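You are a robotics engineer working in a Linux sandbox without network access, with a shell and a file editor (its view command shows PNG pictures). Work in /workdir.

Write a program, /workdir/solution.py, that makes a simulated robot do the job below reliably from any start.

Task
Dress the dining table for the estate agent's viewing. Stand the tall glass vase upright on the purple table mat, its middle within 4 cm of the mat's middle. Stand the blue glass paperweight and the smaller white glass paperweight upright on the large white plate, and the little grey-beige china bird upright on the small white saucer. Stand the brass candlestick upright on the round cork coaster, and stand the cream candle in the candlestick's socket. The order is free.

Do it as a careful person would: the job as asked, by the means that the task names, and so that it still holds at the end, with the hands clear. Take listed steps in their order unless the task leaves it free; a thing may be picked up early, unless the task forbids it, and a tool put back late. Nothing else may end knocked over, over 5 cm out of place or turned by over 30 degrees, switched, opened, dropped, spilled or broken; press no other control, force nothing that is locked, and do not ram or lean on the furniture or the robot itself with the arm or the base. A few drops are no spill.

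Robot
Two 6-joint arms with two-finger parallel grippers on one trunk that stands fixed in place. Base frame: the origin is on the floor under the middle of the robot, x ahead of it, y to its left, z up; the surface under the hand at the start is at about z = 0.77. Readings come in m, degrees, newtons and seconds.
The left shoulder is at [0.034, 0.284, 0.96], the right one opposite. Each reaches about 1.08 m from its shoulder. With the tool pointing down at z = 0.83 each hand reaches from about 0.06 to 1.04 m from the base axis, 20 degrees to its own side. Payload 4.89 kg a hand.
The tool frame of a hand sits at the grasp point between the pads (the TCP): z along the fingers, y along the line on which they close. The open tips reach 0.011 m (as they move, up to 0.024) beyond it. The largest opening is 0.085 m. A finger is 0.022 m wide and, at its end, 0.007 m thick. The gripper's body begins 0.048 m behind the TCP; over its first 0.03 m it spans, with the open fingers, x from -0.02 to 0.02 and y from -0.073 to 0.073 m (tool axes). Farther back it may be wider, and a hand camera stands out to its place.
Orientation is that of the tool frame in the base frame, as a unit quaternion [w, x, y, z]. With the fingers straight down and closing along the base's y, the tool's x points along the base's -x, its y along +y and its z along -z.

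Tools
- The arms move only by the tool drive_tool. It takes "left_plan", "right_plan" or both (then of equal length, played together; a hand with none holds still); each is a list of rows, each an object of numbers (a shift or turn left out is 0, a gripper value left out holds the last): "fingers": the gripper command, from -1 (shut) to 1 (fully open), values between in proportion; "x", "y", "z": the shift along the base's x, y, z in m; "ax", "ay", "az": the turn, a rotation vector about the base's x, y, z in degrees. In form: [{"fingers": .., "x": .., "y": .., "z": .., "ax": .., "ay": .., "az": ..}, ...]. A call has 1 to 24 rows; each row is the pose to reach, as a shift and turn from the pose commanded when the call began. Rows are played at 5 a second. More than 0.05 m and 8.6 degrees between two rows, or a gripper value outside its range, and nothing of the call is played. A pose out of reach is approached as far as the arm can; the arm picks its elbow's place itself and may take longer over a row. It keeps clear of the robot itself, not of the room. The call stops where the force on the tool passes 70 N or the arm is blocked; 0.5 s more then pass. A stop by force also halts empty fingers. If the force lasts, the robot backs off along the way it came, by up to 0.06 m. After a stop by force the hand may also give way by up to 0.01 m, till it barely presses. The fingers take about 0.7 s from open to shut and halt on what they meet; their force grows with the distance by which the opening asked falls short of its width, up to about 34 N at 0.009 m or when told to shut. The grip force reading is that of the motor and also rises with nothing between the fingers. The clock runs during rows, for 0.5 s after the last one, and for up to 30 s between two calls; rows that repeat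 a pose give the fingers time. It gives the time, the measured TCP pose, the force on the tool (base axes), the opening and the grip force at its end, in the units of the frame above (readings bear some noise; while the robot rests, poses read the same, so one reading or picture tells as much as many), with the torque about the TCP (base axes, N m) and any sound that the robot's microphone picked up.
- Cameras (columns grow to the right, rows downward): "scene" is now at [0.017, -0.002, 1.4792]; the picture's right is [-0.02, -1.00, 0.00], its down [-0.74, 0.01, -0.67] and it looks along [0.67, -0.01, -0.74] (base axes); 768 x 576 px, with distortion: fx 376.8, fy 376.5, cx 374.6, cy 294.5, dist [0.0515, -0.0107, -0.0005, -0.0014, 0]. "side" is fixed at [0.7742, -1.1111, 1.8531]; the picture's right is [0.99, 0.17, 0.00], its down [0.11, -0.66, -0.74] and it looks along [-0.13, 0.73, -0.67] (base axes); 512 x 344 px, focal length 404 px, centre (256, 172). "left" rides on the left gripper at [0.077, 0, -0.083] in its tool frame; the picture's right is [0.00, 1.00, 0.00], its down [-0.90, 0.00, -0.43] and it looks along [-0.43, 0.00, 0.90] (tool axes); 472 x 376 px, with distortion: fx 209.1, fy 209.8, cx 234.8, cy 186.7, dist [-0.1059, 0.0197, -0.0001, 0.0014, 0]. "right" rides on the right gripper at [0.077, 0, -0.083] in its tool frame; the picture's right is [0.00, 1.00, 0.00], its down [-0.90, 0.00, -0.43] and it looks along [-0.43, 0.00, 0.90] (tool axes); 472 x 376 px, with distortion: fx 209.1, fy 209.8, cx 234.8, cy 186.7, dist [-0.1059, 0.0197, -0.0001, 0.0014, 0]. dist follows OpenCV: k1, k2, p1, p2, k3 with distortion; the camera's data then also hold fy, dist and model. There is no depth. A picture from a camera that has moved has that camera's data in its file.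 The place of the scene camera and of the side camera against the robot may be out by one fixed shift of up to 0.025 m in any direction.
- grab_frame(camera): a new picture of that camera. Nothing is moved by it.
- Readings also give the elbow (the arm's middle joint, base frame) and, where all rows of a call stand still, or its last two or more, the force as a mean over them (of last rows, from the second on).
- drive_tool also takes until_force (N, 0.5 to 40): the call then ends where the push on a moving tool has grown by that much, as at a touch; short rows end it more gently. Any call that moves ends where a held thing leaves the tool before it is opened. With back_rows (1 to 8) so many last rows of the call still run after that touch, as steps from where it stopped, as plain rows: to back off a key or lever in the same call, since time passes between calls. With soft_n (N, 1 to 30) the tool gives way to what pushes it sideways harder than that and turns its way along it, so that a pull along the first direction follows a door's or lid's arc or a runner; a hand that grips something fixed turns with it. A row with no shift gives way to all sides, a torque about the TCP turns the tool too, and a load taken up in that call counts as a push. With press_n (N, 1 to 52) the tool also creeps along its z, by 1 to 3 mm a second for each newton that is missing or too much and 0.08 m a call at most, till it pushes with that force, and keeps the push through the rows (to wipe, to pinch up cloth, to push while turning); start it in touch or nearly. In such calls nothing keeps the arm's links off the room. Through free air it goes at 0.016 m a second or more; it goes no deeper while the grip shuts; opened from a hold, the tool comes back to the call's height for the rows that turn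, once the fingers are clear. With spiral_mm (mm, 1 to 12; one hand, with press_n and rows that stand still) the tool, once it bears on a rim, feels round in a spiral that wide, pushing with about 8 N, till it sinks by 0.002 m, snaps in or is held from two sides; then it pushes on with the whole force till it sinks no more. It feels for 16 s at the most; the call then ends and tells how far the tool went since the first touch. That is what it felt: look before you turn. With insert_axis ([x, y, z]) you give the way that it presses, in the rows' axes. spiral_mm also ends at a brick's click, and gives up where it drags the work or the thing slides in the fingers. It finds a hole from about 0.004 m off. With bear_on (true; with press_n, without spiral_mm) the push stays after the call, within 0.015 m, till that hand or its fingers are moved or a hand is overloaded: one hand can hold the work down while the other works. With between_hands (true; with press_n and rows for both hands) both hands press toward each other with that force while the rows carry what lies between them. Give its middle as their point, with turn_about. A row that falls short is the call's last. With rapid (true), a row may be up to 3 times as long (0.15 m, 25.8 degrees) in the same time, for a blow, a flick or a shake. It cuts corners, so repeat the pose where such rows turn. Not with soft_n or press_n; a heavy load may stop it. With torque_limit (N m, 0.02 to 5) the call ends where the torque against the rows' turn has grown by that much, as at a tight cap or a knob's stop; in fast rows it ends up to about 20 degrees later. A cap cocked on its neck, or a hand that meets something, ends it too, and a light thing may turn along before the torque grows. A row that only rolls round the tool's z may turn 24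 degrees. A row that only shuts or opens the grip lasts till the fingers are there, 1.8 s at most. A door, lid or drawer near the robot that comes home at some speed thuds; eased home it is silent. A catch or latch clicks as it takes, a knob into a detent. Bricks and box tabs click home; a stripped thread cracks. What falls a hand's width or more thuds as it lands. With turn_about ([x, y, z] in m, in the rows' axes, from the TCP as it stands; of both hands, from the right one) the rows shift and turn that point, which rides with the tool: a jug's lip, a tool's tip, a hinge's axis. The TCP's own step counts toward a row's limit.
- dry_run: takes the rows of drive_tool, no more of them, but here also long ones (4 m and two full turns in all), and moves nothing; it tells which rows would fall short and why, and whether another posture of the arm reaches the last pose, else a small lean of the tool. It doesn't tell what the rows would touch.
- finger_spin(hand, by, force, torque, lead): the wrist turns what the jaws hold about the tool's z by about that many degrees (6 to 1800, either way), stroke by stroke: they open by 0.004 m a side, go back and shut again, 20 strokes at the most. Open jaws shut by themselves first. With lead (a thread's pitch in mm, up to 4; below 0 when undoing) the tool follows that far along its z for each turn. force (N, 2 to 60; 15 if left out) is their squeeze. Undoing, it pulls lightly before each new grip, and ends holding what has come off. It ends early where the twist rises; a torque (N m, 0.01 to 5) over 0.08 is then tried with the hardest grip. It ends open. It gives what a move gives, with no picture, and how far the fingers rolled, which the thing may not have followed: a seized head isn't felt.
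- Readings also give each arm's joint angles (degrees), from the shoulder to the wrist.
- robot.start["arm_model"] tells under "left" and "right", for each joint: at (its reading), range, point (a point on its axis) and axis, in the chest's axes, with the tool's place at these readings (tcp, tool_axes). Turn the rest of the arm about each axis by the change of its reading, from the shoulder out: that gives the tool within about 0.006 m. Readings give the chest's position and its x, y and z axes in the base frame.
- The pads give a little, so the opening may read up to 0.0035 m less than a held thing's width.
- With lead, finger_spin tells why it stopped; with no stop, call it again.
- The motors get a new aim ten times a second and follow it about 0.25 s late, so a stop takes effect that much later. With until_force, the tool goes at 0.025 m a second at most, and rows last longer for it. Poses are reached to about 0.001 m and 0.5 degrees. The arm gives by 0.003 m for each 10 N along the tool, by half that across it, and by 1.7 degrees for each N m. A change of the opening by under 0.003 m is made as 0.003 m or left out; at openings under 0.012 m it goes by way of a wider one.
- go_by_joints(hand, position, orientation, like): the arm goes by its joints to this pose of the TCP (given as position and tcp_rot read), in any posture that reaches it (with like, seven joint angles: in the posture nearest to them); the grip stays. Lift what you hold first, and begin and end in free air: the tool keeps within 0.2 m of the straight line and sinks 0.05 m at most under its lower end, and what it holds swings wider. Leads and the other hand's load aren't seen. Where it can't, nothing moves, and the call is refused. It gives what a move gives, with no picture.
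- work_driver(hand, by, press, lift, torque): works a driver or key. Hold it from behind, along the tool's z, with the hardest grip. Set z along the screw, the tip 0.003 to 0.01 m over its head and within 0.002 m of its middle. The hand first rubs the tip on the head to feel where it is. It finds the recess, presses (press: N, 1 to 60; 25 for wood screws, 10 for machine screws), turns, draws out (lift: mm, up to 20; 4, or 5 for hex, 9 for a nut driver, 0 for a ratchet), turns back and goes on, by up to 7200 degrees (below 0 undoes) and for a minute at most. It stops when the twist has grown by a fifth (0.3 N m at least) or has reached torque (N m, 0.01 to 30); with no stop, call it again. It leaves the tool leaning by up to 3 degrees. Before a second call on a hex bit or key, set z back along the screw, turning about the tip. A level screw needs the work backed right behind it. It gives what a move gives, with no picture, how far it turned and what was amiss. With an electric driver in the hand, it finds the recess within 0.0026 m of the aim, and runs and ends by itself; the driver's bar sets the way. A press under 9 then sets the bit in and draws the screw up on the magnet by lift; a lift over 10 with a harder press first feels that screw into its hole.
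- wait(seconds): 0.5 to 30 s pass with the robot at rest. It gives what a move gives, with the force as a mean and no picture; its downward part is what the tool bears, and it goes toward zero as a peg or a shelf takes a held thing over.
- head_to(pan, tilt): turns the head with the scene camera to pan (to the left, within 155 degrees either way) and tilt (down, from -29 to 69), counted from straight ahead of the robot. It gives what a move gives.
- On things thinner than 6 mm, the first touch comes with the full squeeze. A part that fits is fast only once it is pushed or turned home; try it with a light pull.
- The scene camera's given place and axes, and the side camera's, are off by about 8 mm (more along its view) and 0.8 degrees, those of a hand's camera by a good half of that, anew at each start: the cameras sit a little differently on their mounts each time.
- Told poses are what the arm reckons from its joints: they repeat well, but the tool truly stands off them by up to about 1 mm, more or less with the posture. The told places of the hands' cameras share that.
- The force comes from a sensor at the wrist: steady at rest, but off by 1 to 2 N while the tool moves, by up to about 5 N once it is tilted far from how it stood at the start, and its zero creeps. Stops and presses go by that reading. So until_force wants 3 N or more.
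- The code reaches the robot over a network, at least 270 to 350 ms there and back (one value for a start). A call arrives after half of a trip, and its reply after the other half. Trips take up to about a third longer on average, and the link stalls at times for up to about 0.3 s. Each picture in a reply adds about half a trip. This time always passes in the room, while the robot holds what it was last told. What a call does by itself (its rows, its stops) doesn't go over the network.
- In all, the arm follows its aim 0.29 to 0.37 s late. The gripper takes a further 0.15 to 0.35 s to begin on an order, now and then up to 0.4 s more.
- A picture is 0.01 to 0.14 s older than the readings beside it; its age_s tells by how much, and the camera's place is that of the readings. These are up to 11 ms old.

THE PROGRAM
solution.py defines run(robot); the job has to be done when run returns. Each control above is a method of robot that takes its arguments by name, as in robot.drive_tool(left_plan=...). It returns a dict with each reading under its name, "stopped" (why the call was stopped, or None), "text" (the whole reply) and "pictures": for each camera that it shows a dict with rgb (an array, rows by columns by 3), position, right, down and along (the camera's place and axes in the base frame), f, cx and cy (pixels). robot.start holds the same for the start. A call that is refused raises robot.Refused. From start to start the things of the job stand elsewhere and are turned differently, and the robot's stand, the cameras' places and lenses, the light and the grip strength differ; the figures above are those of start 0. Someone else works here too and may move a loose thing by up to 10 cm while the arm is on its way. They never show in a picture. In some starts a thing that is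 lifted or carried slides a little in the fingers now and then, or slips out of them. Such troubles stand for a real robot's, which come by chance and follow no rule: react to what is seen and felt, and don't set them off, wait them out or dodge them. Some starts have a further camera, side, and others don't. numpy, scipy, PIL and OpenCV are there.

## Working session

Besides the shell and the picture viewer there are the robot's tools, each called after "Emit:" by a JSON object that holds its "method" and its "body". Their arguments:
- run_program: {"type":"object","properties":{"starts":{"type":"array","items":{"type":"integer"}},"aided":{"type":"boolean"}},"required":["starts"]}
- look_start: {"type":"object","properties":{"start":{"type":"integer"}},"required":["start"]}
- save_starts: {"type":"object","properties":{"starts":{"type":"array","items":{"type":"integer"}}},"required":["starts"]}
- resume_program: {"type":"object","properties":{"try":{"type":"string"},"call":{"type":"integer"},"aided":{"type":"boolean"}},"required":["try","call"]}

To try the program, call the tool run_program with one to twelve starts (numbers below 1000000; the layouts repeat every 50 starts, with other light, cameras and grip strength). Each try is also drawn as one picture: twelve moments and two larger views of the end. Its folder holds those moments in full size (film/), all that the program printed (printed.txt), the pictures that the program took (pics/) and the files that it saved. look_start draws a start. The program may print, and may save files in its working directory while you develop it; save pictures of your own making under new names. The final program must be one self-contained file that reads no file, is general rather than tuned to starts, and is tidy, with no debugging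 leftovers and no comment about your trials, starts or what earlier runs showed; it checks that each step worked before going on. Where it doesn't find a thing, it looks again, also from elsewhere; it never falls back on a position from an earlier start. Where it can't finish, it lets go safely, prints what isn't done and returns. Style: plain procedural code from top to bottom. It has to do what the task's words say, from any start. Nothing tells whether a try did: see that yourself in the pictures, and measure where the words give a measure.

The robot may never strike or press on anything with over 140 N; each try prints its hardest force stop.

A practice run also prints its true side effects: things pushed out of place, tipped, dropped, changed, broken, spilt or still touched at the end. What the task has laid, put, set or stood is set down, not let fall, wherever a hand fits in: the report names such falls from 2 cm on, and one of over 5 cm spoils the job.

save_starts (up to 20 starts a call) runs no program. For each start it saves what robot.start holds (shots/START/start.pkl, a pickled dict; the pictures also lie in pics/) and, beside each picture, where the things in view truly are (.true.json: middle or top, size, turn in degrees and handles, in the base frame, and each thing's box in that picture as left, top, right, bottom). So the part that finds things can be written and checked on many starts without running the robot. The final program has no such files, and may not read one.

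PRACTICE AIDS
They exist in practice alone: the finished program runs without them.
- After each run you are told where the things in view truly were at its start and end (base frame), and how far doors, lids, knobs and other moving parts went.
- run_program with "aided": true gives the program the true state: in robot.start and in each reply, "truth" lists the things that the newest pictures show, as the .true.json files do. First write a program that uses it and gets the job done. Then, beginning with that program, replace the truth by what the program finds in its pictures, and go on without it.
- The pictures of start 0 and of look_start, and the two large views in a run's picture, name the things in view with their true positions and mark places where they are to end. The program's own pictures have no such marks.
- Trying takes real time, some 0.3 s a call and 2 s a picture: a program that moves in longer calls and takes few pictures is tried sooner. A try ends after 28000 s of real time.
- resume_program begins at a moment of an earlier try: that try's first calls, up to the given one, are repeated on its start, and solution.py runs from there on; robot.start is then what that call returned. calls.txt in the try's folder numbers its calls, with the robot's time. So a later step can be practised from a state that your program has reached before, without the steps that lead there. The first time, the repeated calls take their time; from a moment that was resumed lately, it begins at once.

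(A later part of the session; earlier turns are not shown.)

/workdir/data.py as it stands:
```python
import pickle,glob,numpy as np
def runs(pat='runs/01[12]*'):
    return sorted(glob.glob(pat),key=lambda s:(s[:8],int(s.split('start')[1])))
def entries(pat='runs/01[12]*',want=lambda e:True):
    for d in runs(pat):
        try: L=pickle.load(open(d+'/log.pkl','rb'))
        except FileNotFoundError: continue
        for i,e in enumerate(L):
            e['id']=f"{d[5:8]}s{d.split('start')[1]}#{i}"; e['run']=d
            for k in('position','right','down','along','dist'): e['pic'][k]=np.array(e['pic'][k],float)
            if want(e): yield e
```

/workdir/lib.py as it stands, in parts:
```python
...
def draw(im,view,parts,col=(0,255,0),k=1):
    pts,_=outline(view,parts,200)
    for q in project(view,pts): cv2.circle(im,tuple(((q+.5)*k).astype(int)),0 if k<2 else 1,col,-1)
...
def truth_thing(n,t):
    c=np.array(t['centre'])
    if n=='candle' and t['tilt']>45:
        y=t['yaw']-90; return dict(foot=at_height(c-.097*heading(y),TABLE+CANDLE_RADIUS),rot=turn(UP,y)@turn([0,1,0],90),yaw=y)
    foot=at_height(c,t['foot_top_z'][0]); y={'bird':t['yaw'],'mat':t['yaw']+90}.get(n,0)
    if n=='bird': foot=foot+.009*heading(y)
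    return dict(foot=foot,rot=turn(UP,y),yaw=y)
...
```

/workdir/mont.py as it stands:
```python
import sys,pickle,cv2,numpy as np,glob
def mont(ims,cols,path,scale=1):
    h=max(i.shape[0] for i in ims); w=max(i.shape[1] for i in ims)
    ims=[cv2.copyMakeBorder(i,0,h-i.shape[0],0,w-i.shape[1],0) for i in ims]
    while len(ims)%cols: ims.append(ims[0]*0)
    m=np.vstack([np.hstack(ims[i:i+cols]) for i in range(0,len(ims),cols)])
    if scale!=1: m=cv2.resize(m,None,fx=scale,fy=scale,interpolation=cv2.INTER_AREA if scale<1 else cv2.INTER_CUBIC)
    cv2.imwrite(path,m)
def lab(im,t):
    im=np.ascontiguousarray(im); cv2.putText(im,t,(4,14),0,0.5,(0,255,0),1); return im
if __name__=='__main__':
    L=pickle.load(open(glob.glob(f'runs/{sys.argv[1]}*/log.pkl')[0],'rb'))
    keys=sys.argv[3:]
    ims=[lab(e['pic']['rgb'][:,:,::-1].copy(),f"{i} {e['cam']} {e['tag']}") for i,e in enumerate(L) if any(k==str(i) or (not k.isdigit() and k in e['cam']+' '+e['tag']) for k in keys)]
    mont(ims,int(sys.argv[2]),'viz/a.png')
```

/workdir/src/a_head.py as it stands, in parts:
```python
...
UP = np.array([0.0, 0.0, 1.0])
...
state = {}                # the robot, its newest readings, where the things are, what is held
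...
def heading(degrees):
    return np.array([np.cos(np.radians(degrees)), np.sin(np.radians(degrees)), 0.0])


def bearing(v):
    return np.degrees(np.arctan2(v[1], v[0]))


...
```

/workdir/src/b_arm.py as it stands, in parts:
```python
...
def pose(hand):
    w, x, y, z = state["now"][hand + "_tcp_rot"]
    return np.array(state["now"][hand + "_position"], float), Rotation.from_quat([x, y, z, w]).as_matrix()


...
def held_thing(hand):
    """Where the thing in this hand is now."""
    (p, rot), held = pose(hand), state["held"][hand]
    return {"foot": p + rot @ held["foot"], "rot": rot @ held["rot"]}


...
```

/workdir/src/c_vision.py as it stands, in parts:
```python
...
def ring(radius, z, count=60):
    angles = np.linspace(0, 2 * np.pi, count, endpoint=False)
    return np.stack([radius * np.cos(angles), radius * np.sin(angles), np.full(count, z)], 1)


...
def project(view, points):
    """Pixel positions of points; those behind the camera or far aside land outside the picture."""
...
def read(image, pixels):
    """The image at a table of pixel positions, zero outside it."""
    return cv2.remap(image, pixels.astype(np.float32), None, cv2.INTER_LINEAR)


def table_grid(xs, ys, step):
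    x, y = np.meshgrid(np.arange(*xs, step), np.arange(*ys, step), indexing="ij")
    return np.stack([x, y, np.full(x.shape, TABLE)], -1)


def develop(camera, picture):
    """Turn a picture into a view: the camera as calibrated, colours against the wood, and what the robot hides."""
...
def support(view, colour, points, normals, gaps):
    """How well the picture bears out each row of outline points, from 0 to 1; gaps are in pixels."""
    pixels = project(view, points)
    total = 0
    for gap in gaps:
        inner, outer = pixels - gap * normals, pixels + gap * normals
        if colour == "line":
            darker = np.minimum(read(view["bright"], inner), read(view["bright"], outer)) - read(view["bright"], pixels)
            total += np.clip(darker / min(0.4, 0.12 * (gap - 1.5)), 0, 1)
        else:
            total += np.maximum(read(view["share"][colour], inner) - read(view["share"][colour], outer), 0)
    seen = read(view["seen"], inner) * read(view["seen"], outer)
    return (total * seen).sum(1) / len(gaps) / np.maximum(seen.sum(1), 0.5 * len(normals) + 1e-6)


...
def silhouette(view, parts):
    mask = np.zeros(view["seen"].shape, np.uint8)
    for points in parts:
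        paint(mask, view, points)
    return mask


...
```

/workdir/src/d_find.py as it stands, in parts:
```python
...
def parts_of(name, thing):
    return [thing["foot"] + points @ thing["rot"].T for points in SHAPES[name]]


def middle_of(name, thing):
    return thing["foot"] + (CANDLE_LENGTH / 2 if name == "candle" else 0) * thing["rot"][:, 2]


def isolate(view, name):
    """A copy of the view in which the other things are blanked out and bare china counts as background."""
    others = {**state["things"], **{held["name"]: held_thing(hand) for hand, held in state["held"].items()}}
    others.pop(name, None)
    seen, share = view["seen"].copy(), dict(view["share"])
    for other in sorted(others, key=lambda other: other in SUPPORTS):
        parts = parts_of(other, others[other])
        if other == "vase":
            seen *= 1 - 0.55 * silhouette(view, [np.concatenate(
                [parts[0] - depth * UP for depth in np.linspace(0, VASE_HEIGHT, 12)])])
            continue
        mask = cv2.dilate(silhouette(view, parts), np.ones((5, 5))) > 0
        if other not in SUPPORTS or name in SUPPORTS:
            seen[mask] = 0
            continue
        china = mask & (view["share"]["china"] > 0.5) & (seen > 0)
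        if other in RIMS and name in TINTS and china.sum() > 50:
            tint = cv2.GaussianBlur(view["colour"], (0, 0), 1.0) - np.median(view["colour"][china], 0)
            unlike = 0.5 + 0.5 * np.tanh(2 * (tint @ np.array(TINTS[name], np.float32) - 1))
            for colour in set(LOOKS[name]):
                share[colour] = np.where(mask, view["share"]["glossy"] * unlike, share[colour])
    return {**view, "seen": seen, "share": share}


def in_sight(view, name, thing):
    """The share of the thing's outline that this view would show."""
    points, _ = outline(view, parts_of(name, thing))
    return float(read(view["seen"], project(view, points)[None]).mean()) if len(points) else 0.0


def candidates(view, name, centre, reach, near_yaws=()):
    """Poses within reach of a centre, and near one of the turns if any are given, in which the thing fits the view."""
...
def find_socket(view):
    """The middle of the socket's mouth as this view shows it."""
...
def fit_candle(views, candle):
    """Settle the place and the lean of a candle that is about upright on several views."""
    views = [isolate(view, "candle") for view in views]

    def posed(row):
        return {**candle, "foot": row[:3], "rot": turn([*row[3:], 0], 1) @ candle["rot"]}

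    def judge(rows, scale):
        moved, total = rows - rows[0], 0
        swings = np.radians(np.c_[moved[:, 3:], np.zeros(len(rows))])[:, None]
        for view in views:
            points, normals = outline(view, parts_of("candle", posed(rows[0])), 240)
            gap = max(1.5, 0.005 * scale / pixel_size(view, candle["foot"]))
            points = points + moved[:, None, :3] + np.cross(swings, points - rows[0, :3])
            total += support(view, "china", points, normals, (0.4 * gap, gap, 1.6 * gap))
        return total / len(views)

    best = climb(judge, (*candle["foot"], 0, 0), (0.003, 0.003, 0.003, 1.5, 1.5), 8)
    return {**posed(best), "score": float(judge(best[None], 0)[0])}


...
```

Emit:
{"method": "run_program", "body": {"starts": [7,9], "aided": true}}

```text
start 7: the program ran to its end; ended at 530 s after 289 calls; force stops 0; side effects: none; picture: runs/013_start7/film.png
truly, at the start (base frame, m): tall glass vase middle [0.75, 0.01, 0.939], turned -90.0 degrees; table mat middle [0.94, 0.01, 0.773], turned -90.0 degrees; glass paperweight middle [0.555, -0.296, 0.805], turned 154.0 degrees; dinner plate middle [0.842, -0.335, 0.782], turned -5.0 degrees; glass paperweight middle [0.761, -0.102, 0.793], turned 79.0 degrees; china bird middle [0.641, -0.095, 0.796], turned -93.0 degrees; saucer middle [0.92, 0.26, 0.78], turned -90.0 degrees; brass candlestick middle [0.8, 0.4, 0.84], turned 1.0 degrees; coaster middle [0.565, 0.074, 0.773], turned -79.0 degrees; dinner candle middle [0.573, 0.31, 0.78], turned -90.0 degrees; left candlestick's socket top [0.8, 0.4, 0.882], turned 1.0 degrees; salt shaker middle [0.65, 0.5, 0.814], turned -90.0 degrees
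truly, at the end (base frame, m): tall glass vase middle [0.943, 0.007, 0.945], turned -87.0 degrees; table mat middle [0.94, 0.01, 0.773], turned -90.0 degrees; glass paperweight middle [0.881, -0.331, 0.812], turned 163.0 degrees; dinner plate middle [0.842, -0.335, 0.782], turned -5.0 degrees; glass paperweight middle [0.796, -0.34, 0.799], turned 78.0 degrees; china bird middle [0.913, 0.263, 0.802], turned -21.0 degrees; saucer middle [0.92, 0.26, 0.78], turned -90.0 degrees; brass candlestick middle [0.566, 0.073, 0.845], turned 2.0 degrees; coaster middle [0.565, 0.074, 0.773], turned -79.0 degrees; dinner candle middle [0.566, 0.073, 0.991], turned 60.0 degrees; left candlestick's socket top [0.566, 0.073, 0.887], turned 2.0 degrees; salt shaker middle [0.65, 0.5, 0.814], turned -90.0 degrees
replan candle replan candle replan candle poke 0.006 poke 0.008 poke 0.012 Trouble: the candle does not stand upright in the socket
replan candle replan candle replan candle replan candle replan candle Trouble: the candle does not stay where it is seen
replan candle replan candle replan candle replan candle replan candle replan candle poke 0.018 real 1060 robot 529.6

start 9: the program ran to its end; ended at 366 s after 205 calls; force stops 0; side effects: none; picture: runs/013_start9/film.png
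truly, at the start (base frame, m): tall glass vase middle [0.75, 0.01, 0.939], turned -90.0 degrees; table mat middle [0.94, 0.01, 0.773], turned -90.0 degrees; glass paperweight middle [0.614, -0.538, 0.805], turned 156.0 degrees; dinner plate middle [0.833, -0.439, 0.782], turned 176.0 degrees; glass paperweight middle [0.537, -0.204, 0.793], turned 85.0 degrees; china bird middle [0.722, -0.145, 0.796], turned -178.0 degrees; saucer middle [0.915, 0.295, 0.78], turned 2.0 degrees; brass candlestick middle [0.756, 0.257, 0.84], turned 120.0 degrees; coaster middle [0.604, 0.026, 0.773], turned 29.0 degrees; dinner candle middle [0.573, 0.31, 0.78], turned -90.0 degrees; left candlestick's socket top [0.756, 0.257, 0.882], turned 120.0 degrees
truly, at the end (base frame, m): tall glass vase middle [0.939, 0.009, 0.945], turned -90.0 degrees; table mat middle [0.94, 0.01, 0.773], turned -90.0 degrees; glass paperweight middle [0.869, -0.442, 0.812], turned 156.0 degrees; dinner plate middle [0.833, -0.439, 0.782], turned 176.0 degrees; glass paperweight middle [0.78, -0.439, 0.799], turned 80.0 degrees; china bird middle [0.925, 0.295, 0.802], turned -178.0 degrees; saucer middle [0.915, 0.295, 0.78], turned 2.0 degrees; brass candlestick middle [0.603, 0.027, 0.845], turned 120.0 degrees; coaster middle [0.604, 0.026, 0.773], turned 29.0 degrees; dinner candle middle [0.604, 0.026, 0.991], turned 41.0 degrees; left candlestick's socket top [0.603, 0.027, 0.887], turned 120.0 degrees; salt shaker middle [0.65, 0.5, 0.814], turned -90.0 degrees
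replan white replan candle replan candle replan candle poke -0.000 poke 0.001 poke 0.003 poke 0.000 poke 0.001 poke 0.021 real 763 robot 366.2
```

```bash
cd /workdir && sed -n '/>> do_job:candle$/,$p' runs/013_start9/trace.txt | grep -v "pic " | cut -c1-230 | head -130
```

```text
>> do_job:candle
>> do_job:candle/inspect_candle
225.3 l8 [0.5698, 0.311, 0.9703] F[-0.3, -0.4, 0.1] w0.0853 
   = follow candle 0.1839 <[0.4831, 0.3104, 0.7805] y360 s0.88 ax[1.0, -0.0037, 0.0]>
>> do_job:candle/close_in:candle
228.7 l7 [0.5776, 0.3094, 0.8865] F[0.2, 0.2, 0.2] w0.0405 
   = follow candle 0.0247 <[0.5079, 0.31, 0.7805] y360 s0.92 ax[1.0, -0.0014, 0.0]>
   = close_in candle left False 
>> do_job:candle/close_in:candle
230.7 l1 [0.6018, 0.3099, 0.8867] F[-0.2, 0.5, 0.4] w0.0405 
   = follow candle 0.0013 <[0.5092, 0.3098, 0.7805] y360 s0.84 ax[1.0, -0.0038, 0.0]>
234.1 l9 [0.6029, 0.3101, 0.842] F[0.1, 0.7, 0.9] w0.0405 
   = follow candle 0.0025 <[0.5116, 0.3103, 0.7805] y360 s0.88 ax[1.0, -0.0072, 0.0]>
237.6 l10 [0.606, 0.3091, 0.7967] F[0.4, 0.7, 1.0] w0.0405 
   = follow candle 0.0125 <[0.5242, 0.3101, 0.7805] y360 s0.88 ax[1.0, -0.0033, 0.0]>
   = close_in candle left False 
240.4 l6 [0.6058, 0.3092, 0.8867] F[0.4, 0.5, 0.0] w0.0405 
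>> do_job:candle/close_in:candle
241.8 l1 [0.618, 0.3102, 0.8871] F[-0.1, 0.7, 0.0] w0.0405 
   = follow candle 0.1451 <[0.6693, 0.3097, 0.7805] y180 s0.85 ax[-1.0, 0.0023, 0.0]>
   = close_in candle left False 
>> do_job:candle/close_in:candle
246.5 l13 [0.5964, 0.31, 0.8869] F[1.6, 0.0, 0.7] w0.0405 
249.9 l12 [0.5757, 0.3096, 0.8871] F[0.7, 0.4, 1.4] w0.0405 
   = follow candle 0.0007 <[0.6692, 0.3104, 0.7805] y180 s0.92 ax[-1.0, 0.0057, 0.0]>
253.5 l10 [0.5746, 0.3105, 0.8414] F[0.3, 0.0, 1.7] w0.0405 
   = follow candle 0.0002 <[0.6693, 0.3102, 0.7805] y180 s0.92 ax[-1.0, 0.0057, 0.0]>
256.9 l9 [0.5756, 0.3109, 0.797] F[0.4, -0.1, 1.7] w0.0405 
   = follow candle 0.0007 <[0.6688, 0.3098, 0.7805] y180 s0.90 ax[-1.0, 0.0019, 0.0]>
   = close_in candle left True 
259.1 l1 [0.5756, 0.3109, 0.7971] F[0.7, 0.3, 2.0] w0.0208 
260.9 l4 [0.5759, 0.3108, 0.8263] F[0.1, -0.2, 0.2] w0.0208  candle[0.573, 0.311, 0.81] y-95 t90 f0.798
>> do_job:candle/glance
   = follow stick 0.0051 <[0.5968, 0.0256, 0.776] y0 s0.94 ax[0.0, 0.0, 1.0]>
   = glance stick 0.0051 
266.4 l18 [0.5684, 0.3252, 1.0331] F[0.5, -0.6, 0.3] w0.0208  candle[0.57, 0.334, 1.018] y-142 t80 f0.987
271.0 l18 [0.5501, 0.3607, 1.0325] F[0.0, -1.0, 0.1] w0.0208  candle[0.566, 0.361, 1.028] y82 t25 f0.934
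275.4 l17 [0.5771, 0.0295, 1.0329] F[0.8, 0.0, 0.5] w0.0208  candle[0.59, 0.019, 1.035] y41 t6 f0.937
>> do_job:candle/watch_socket
278.9 r12 [0.5336, -0.0658, 1.0916] F[0.5, -1.0, 0.0] w0.078 
>> do_job:candle/try_socket
   = follow stick 0.0082 <[0.6048, 0.0238, 0.776] y0 s0.90 ax[0.0, 0.0, 1.0]>
   = find_socket [0.6051, 0.0263, 0.915] 
   = follow stick 0.0039 <[0.6018, 0.0262, 0.776] y0 s0.83 ax[0.0, 0.0, 1.0]>
   = find_socket [0.6021, 0.0264, 0.915] 
   = fit_candle <[0.5975, 0.0252, 0.9345] y0 s0.43 ax[-0.1168, -0.025, 0.9928]> 
282.2 l4 [0.5935, 0.0334, 1.0397] F[0.3, -0.3, 0.4] w0.0208  candle[0.607, 0.023, 1.04] y41 t4 f0.943
   = hold_upright left 6.8587 
   = follow stick 0.0040 <[0.605, 0.0238, 0.776] y0 s0.90 ax[0.0, 0.0, 1.0]>
   = find_socket [0.6054, 0.0265, 0.915] 
   = follow stick 0.0034 <[0.6022, 0.026, 0.776] y0 s0.78 ax[0.0, 0.0, 1.0]>
   = find_socket [0.6024, 0.0267, 0.915] 
   = fit_candle <[0.6022, 0.0273, 0.9441] y0 s0.50 ax[-0.0006, -0.0055, 1.0]> 
284.9 l1 [0.5947, 0.0332, 1.0352] F[0.8, 0.0, 0.4] w0.0208  candle[0.608, 0.023, 1.036] y41 t4 f0.939
   = hold_upright left 0.3199 
287.2 l6 [0.5935, 0.0331, 1.0142] F[0.6, -0.2, 0.7] w0.0208  candle[0.607, 0.023, 1.015] y41 t4 f0.917
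288.4 l1 [0.5936, 0.0345, 1.0142] F[0.6, 0.0, 0.9] w0.0208 
289.6 l1 [0.5935, 0.0331, 1.0128] F[0.4, -0.1, 0.8] w0.0208 
290.8 l1 [0.5935, 0.0342, 1.0138] F[0.7, 0.0, 0.6] w0.0208 
292.8 l22 [0.5937, 0.0341, 1.0108] F[1.2, -0.4, 2.3] w0.0208 row 6 (left hand): the force on the tool changed  candle[0.607, 0.024, 1.012] y41 t4 f0.914
   = try_socket left -0.0002 
294.8 l5 [0.593, 0.0342, 1.0355] F[1.2, 0.2, -0.2] w0.0208  candle[0.606, 0.024, 1.036] y41 t4 f0.939
>> do_job:candle/try_socket
   = follow stick 0.0034 <[0.6049, 0.0238, 0.776] y0 s0.91 ax[0.0, 0.0, 1.0]>
   = find_socket [0.6055, 0.0266, 0.915] 
   = follow stick 0.0032 <[0.6023, 0.0258, 0.776] y0 s0.83 ax[0.0, 0.0, 1.0]>
   = find_socket [0.6023, 0.0263, 0.915] 
   = fit_candle <[0.6017, 0.027, 0.9384] y0 s0.49 ax[0.0039, -0.002, 1.0]> 
297.5 l1 [0.5936, 0.0336, 1.037] F[0.4, -0.1, 0.0] w0.0208  candle[0.607, 0.023, 1.038] y41 t4 f0.94
   = hold_upright left 0.2493 
299.7 l6 [0.5937, 0.0336, 1.0151] F[1.1, -0.4, 0.9] w0.0208  candle[0.607, 0.023, 1.016] y41 t4 f0.918
301.9 l22 [0.5938, 0.0334, 1.0107] F[1.1, -0.1, 2.3] w0.0208 row 7 (left hand): the force on the tool changed  candle[0.607, 0.023, 1.011] y41 t4 f0.914
   = try_socket left 0.0014 
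303.9 l5 [0.5941, 0.0337, 1.0364] F[1.0, -0.1, -0.1] w0.0208  candle[0.607, 0.023, 1.037] y41 t4 f0.94
>> do_job:candle/try_socket
   = follow stick 0.0032 <[0.6047, 0.0237, 0.776] y0 s0.89 ax[0.0, 0.0, 1.0]>
   = find_socket [0.6053, 0.0266, 0.915] 
   = follow stick 0.0033 <[0.6023, 0.0258, 0.776] y0 s0.81 ax[0.0, 0.0, 1.0]>
   = find_socket [0.6024, 0.0264, 0.915] 
   = fit_candle <[0.6033, 0.0261, 0.9379] y0 s0.49 ax[-0.0045, 0.0044, 1.0]> 
306.5 l1 [0.593, 0.0336, 1.0383] F[1.0, -0.5, 0.0] w0.0208  candle[0.606, 0.023, 1.039] y41 t4 f0.942
   = hold_upright left 0.3629 
308.7 l6 [0.5933, 0.0337, 1.0173] F[0.8, -0.4, 0.8] w0.0208  candle[0.606, 0.023, 1.018] y41 t4 f0.921
311.2 l22 [0.5931, 0.0337, 1.0104] F[0.7, -0.3, 2.6] w0.0208 row 8 (left hand): the force on the tool changed  candle[0.606, 0.023, 1.011] y41 t4 f0.914
   = try_socket left 0.0031 
313.2 l5 [0.5934, 0.0335, 1.0381] F[0.9, -0.2, 0.0] w0.0208  candle[0.607, 0.023, 1.039] y41 t4 f0.941
>> do_job:candle/try_socket
   = follow stick 0.0033 <[0.6049, 0.0238, 0.776] y0 s0.88 ax[0.0, 0.0, 1.0]>
   = find_socket [0.6053, 0.0262, 0.915] 
   = follow stick 0.0032 <[0.6024, 0.0259, 0.776] y0 s0.81 ax[0.0, 0.0, 1.0]>
   = find_socket [0.6024, 0.0267, 0.915] 
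   = fit_candle <[0.6018, 0.027, 0.9422] y0 s0.50 ax[0.0024, -0.0009, 1.0]> 
315.9 l1 [0.5933, 0.0327, 1.0361] F[0.8, -0.3, 0.4] w0.0208  candle[0.607, 0.022, 1.037] y41 t4 f0.939
   = hold_upright left 0.1451 
318.1 l6 [0.5945, 0.0337, 1.014] F[1.0, 0.2, 0.5] w0.0208  candle[0.608, 0.023, 1.015] y41 t4 f0.917
320.1 l22 [0.5946, 0.0333, 1.0108] F[0.9, -0.2, 1.9] w0.0208 row 6 (left hand): the force on the tool changed  candle[0.608, 0.023, 1.012] y41 t4 f0.914
   = try_socket left 0.0001 
322.1 l5 [0.5946, 0.0336, 1.0355] F[0.9, -0.2, -0.2] w0.0208  candle[0.608, 0.023, 1.036] y41 t4 f0.939
>> do_job:candle/try_socket
   = follow stick 0.0033 <[0.6048, 0.0237, 0.776] y0 s0.89 ax[0.0, 0.0, 1.0]>
   = find_socket [0.6055, 0.0263, 0.915] 
   = follow stick 0.0035 <[0.6022, 0.0261, 0.776] y0 s0.80 ax[0.0, 0.0, 1.0]>
   = find_socket [0.6023, 0.0268, 0.915] 
   = fit_candle <[0.6033, 0.0268, 0.9385] y0 s0.49 ax[-0.0022, 0.0033, 1.0]> 
324.9 l1 [0.5937, 0.0336, 1.0373] F[1.0, 0.0, 0.2] w0.0208  candle[0.607, 0.023, 1.038] y41 t4 f0.941
   = hold_upright left 0.2276 
327.1 l6 [0.5939, 0.0332, 1.0154] F[0.7, 0.0, 0.9] w0.0208  candle[0.607, 0.023, 1.016] y41 t4 f0.919
328.3 l1 [0.5929, 0.0333, 1.0143] F[0.8, 0.1, 0.4] w0.0208 
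330.5 l22 [0.593, 0.0336, 1.0105] F[0.8, 0.0, 2.2] w0.0208 row 6 (left hand): the force on the tool changed  candle[0.606, 0.023, 1.011] y41 t4 f0.914
   = try_socket left 0.0015 
332.5 l5 [0.5929, 0.0334, 1.0368] F[0.9, -0.3, -0.2] w0.0208  candle[0.606, 0.023, 1.038] y41 t4 f0.94
>> do_job:candle/try_socket
   = follow stick 0.0036 <[0.605, 0.0238, 0.776] y0 s0.88 ax[0.0, 0.0, 1.0]>
   = find_socket [0.6054, 0.0263, 0.915] 
   = follow stick 0.0037 <[0.602, 0.0259, 0.776] y0 s0.79 ax[0.0, 0.0, 1.0]>
   = find_socket [0.6022, 0.0266, 0.915] 
   = fit_candle <[0.6015, 0.0267, 0.9378] y0 s0.49 ax[0.0005, -0.0014, 1.0]> 
335.1 l1 [0.5931, 0.0335, 1.0387] F[1.0, -0.4, 0.2] w0.0208  candle[0.606, 0.023, 1.04] y41 t4 f0.942
   = hold_upright left 0.0837 
337.4 l6 [0.5942, 0.0336, 1.017] F[0.7, -0.4, 0.8] w0.0208  candle[0.607, 0.023, 1.018] y41 t4 f0.92
338.6 l1 [0.5942, 0.0323, 1.0169] F[0.9, 0.3, 0.8] w0.0208 
339.8 l1 [0.5943, 0.0334, 1.0177] F[0.7, -0.4, 0.6] w0.0208 
341.0 l1 [0.5945, 0.0324, 1.0166] F[1.0, 0.0, 0.4] w0.0208  candle[0.608, 0.022, 1.017] y41 t4 f0.92
345.7 l22 [0.5942, 0.0325, 0.9934] F[1.0, -0.6, 0.1] w0.0208 row 19 (left hand): the force on the tool changed candle[0.607, 0.022, 0.994] y41 t4 f0.897
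   = try_socket left 0.0206 
348.2 l15 [0.5944, 0.0324, 0.9923] F[1.0, -0.3, 0.7] w0.0208 row 9 (left hand): the force on the tool changed 
350.0 l1 [0.5944, 0.0324, 0.9924] F[0.6, 0.1, 0.9] w0.0395  candle[0.604, 0.026, 0.991] y41 t1 f0.894
352.3 l6 [0.5541, 0.0661, 1.0528] F[0.7, -0.1, 0.2] w0.0395 
   = fit_candle <[0.604, 0.0253, 0.8957] y-40 s0.51 ax[0.0098, -0.0125, 0.9999]> 
>> survey
```

```bash
cd /workdir && cat >> lib.py <<'E'
def restore(e):
    import copy
    state.update(copy.deepcopy(e['state'])); state['now']=e['now']
    return develop(e['cam'],e['pic'])
def load(run): return list(entries(f'runs/{run}'))
def show(v,e,key,parts=(),crop=None,k=1):
    im=e['pic']['rgb'][:,:,::-1].copy()
    m=cv2.cvtColor((np.clip(v['share'][key],0,1)*255).astype(np.uint8),cv2.COLOR_GRAY2BGR); m[...,1]=m[...,1]*(.4+.6*v['seen']); m[...,2]=np.maximum(m[...,2],(1-v['seen'])*120)
    out=[]
    for I in(im,m):
        if k!=1: I=cv2.resize(I,None,fx=k,fy=k,interpolation=cv2.INTER_CUBIC)
        for p,c in zip(parts,((0,255,0),(0,255,255),(255,255,0))): draw(I,v,p,c,k)
        if crop is not None: I=cv2.getRectSubPix(I,(472,376),tuple(map(float,project(v,crop)*k)))
        out.append(lab(I,e['id']+' '+e['tag'][-22:]))
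    return out
E
cat > t11.py <<'E'
from lib import *
ims=[]
for run in('013_start9','013_start7'):
    L=load(run)
    e=[e for e in L if e['tag'].endswith('inspect_candle')][0]; v=isolate(restore(e),'candle'); ims+=show(v,e,'pale',[parts_of('candle',truth_thing('candle',e['truth']['candle']))])
    E=[e for e in L if e['tag'].endswith('try_socket')][2:4]
    V=[restore(e) for e in E]; tops=[find_socket(v) for v in V]; V[0]['position']=V[0]['position']+tops[1]-tops[0]
    c=fit_candle(V,held_thing('left')); print(c)
    ims+=show(isolate(V[0],'candle'),E[0],'china',[parts_of('candle',c)])
    for v,e in zip(V,E): ims+=show(isolate(v,'candle'),e,'china',[parts_of('candle',c),[tops[1]+ring(.011,0)]],tops[1]+.035*UP,3)
mont(ims,4,'viz/a.png')
E
python3 t11.py
```

```text
{'foot': array([0.60223223, 0.02731842, 0.94406963]), 'rot': array([[ 7.69709541e-01,  6.38393936e-01, -6.36077074e-04],
       [-6.38386962e-01,  7.69695606e-01, -5.54624543e-03],
       [-3.05110372e-03,  4.67506134e-03,  9.99984417e-01]]), 'score': 0.5039008855819702}
{'foot': array([0.565709  , 0.07300517, 0.93635153]), 'rot': array([[ 7.75983811e-01,  6.30752509e-01,  6.29656848e-04],
       [-6.30751800e-01,  7.75980367e-01,  2.57619440e-03],
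       [ 1.13633973e-03, -2.39624234e-03,  9.99996483e-01]]), 'score': 0.4617771506309509}
```

View /workdir/viz/a.png

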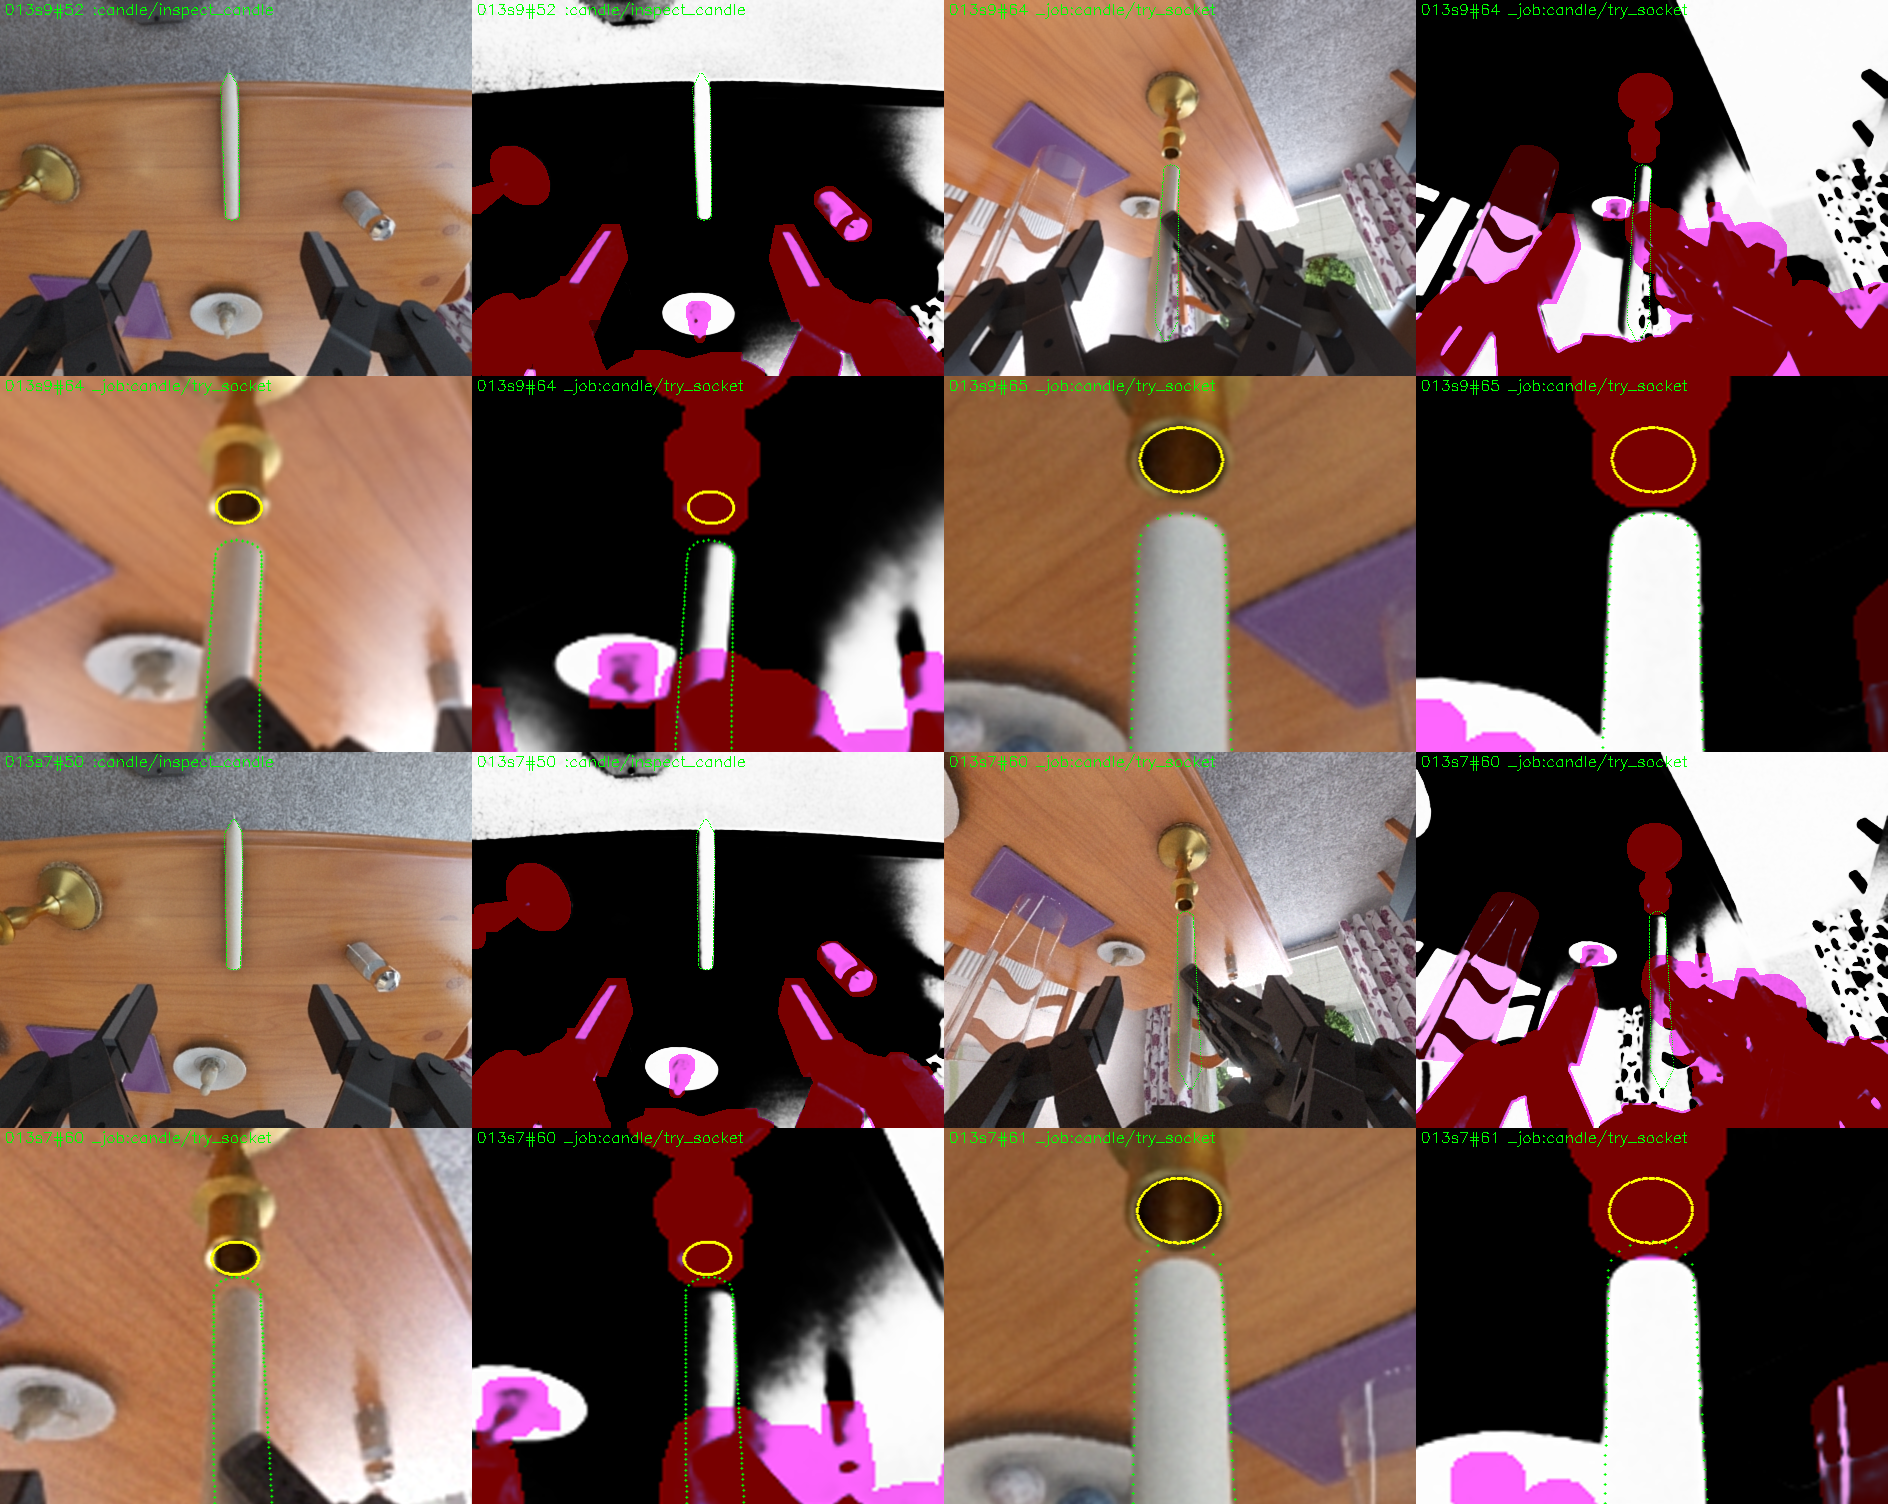

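```bash
cd /workdir && python3 - <<'E'
s=open('src/c_vision.py').read()
s=s.replace('''        else:
            total += np.maximum(read(view["share"][colour], inner)''','''        elif colour == "any":
            contrast = np.linalg.norm((read(view["colour"], inner) - read(view["colour"], outer)) * [1.5, 3, 1], axis=-1)
            total += contrast / (contrast + 0.3)
        else:
            total += np.maximum(read(view["share"][colour], inner)''')
open('src/c_vision.py','w').write(s)
s=open('src/d_find.py').read()
s=s.replace('''    views = [isolate(view, "candle") for view in views]

    def posed''','''
    def posed''').replace('support(view, "china", points, normals','support(view, "any", points, normals')
s=s.replace('''    seen, share = view["seen"].copy(), dict(view["share"])
''','''    seen, share = view["seen"].copy(), dict(view["share"])
    if name == "candle":
        seen *= silhouette(view, [table_grid((state["edge"] + 0.015, 1.3), (-0.9, 0.9), 0.03).reshape(-1, 3)])
''')
open('src/d_find.py','w').write(s)
E
cat > t11.py <<'E'
from lib import *
import sys
np.set_printoptions(precision=1,suppress=True,linewidth=150)
ims=[]
for run in sys.argv[1:]:
    L=load(run)
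    for e in [e for e in L if e['tag'].endswith('inspect_candle')][:1]:
        v=isolate(restore(e),'candle'); T=truth_thing('candle',e['truth']['candle']); print('edge',state['edge'],in_sight(v,'candle',T),[(round(f['yaw']),round(f['score'],2),f['foot']*1000) for f in candidates(v,'candle',middle_of('candle',T),.02,(0,180))])
    EE=[e for e in L if e['tag'].endswith('try_socket')]
    for i in range(0,len(EE),2):
        E=EE[i:i+2]
        V=[restore(e) for e in E]; tops=[find_socket(v) for v in V]; V[0]['position']=V[0]['position']+tops[1]-tops[0]
        c=fit_candle(V,held_thing('left')); p,rot=pose('left'); t=E[1]['truth']['candle']
        u=heading(bearing(rot[:,2])); B=np.array([u,np.cross(UP,u),UP])
        print(E[0]['id'],'foot in hand',rot.T@(c['foot']-p)*1000,'lean uv',np.degrees(B@c['rot'][:,2])[:2],'true',t['tilt'],'centre err',B@(middle_of('candle',c)-t['centre'])*1000,'socket err',B@(tops[1]-E[1]['truth']['stick']['centre'])*1000,round(c['score'],2))
        if i in(2,6): ims+=[show(v,e,'china',[parts_of('candle',c),[tops[1]+ring(.011,0)]],tops[1]+.045*UP,2.5)[0] for v,e in zip(V,E)]
mont(ims,4,'viz/a.png')
E
python3 t11.py 013_start9 013_start7
```

```text
edge 0.4500000000000001 1.0 [(0, 0.89, array([484.3, 310.7, 780.5])), (180, 0.88, array([668.8, 309.5, 780.5]))]
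013s9#62 foot in hand [57.4 -0.8 79.8] lean uv [-0.4 -6.1] true 6 centre err [-1.1 -1.4 -1.5] socket err [-1.  -0.1 70. ] 0.55
013s9#64 foot in hand [60.3 -0.8 88.6] lean uv [-1.1 -0. ] true 4 centre err [-6.5 -0.  -9.8] socket err [-0.9  0.1 70. ] 0.5
013s9#66 foot in hand [58.9 -1.4 85. ] lean uv [-0.4  0.8] true 4 centre err [-5.4  0.1 -7.3] socket err [-0.7 -0.2 70. ] 0.5
013s9#68 foot in hand [58.6 -0.3 85.1] lean uv [-0.7 -0.9] true 4 centre err [-5.9 -1.2 -6.3] socket err [-0.7 -0.  70. ] 0.51
013s9#70 foot in hand [59.8 -0.6 86. ] lean uv [-0.9  0.2] true 4 centre err [-6.9 -0.2 -8. ] socket err [-0.9  0.1 70. ] 0.5
013s9#72 foot in hand [58.8  0.  84.7] lean uv [-1.2 -0.9] true 4 centre err [-7.4 -1.3 -6. ] socket err [-1.   0.1 70. ] 0.51
013s9#74 foot in hand [59.1 -0.1 84.9] lean uv [-0.7 -0.9] true 4 centre err [-6.4 -1.3 -7. ] socket err [-1. -0. 70.] 0.51
edge 0.4550000000000001 1.0 [(180, 0.81, array([670.8, 311.5, 780.5])), (0, 0.77, array([473.6, 310.9, 780.5]))]
013s7#58 foot in hand [56.3 -1.4 81.9] lean uv [-0.4 -5.3] true 5 centre err [ 0.8 -0.8 -1.2] socket err [ 0.1 -0.  70. ] 0.55
013s7#60 foot in hand [64.7 -1.3 89.3] lean uv [ 4.3 -0.6] true 4 centre err [ -1.3  -0.2 -12.8] socket err [ 0.   0.1 70. ] 0.5
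013s7#62 foot in hand [60.4 -1.  86.3] lean uv [ 4.  -1.1] true 4 centre err [-0.6  0.1 -7.5] socket err [ 0.4  0.2 70. ] 0.52
013s7#64 foot in hand [62.2 -1.1 88.3] lean uv [ 3.9 -0.7] true 4 centre err [ -0.4  -0.1 -10.6] socket err [ 0.4  0.  70. ] 0.51
013s7#104 foot in hand [56.1  0.4 81.5] lean uv [-2.8 11.5] true 12 centre err [-0.8 -0.2 -1.1] socket err [-0.6  0.7 70. ] 0.57
013s7#106 foot in hand [55.7  0.5 80. ] lean uv [ 4.4 -0.6] true 4 centre err [-0.7  0.1 -0.1] socket err [-0.4  0.7 70. ] 0.56
```

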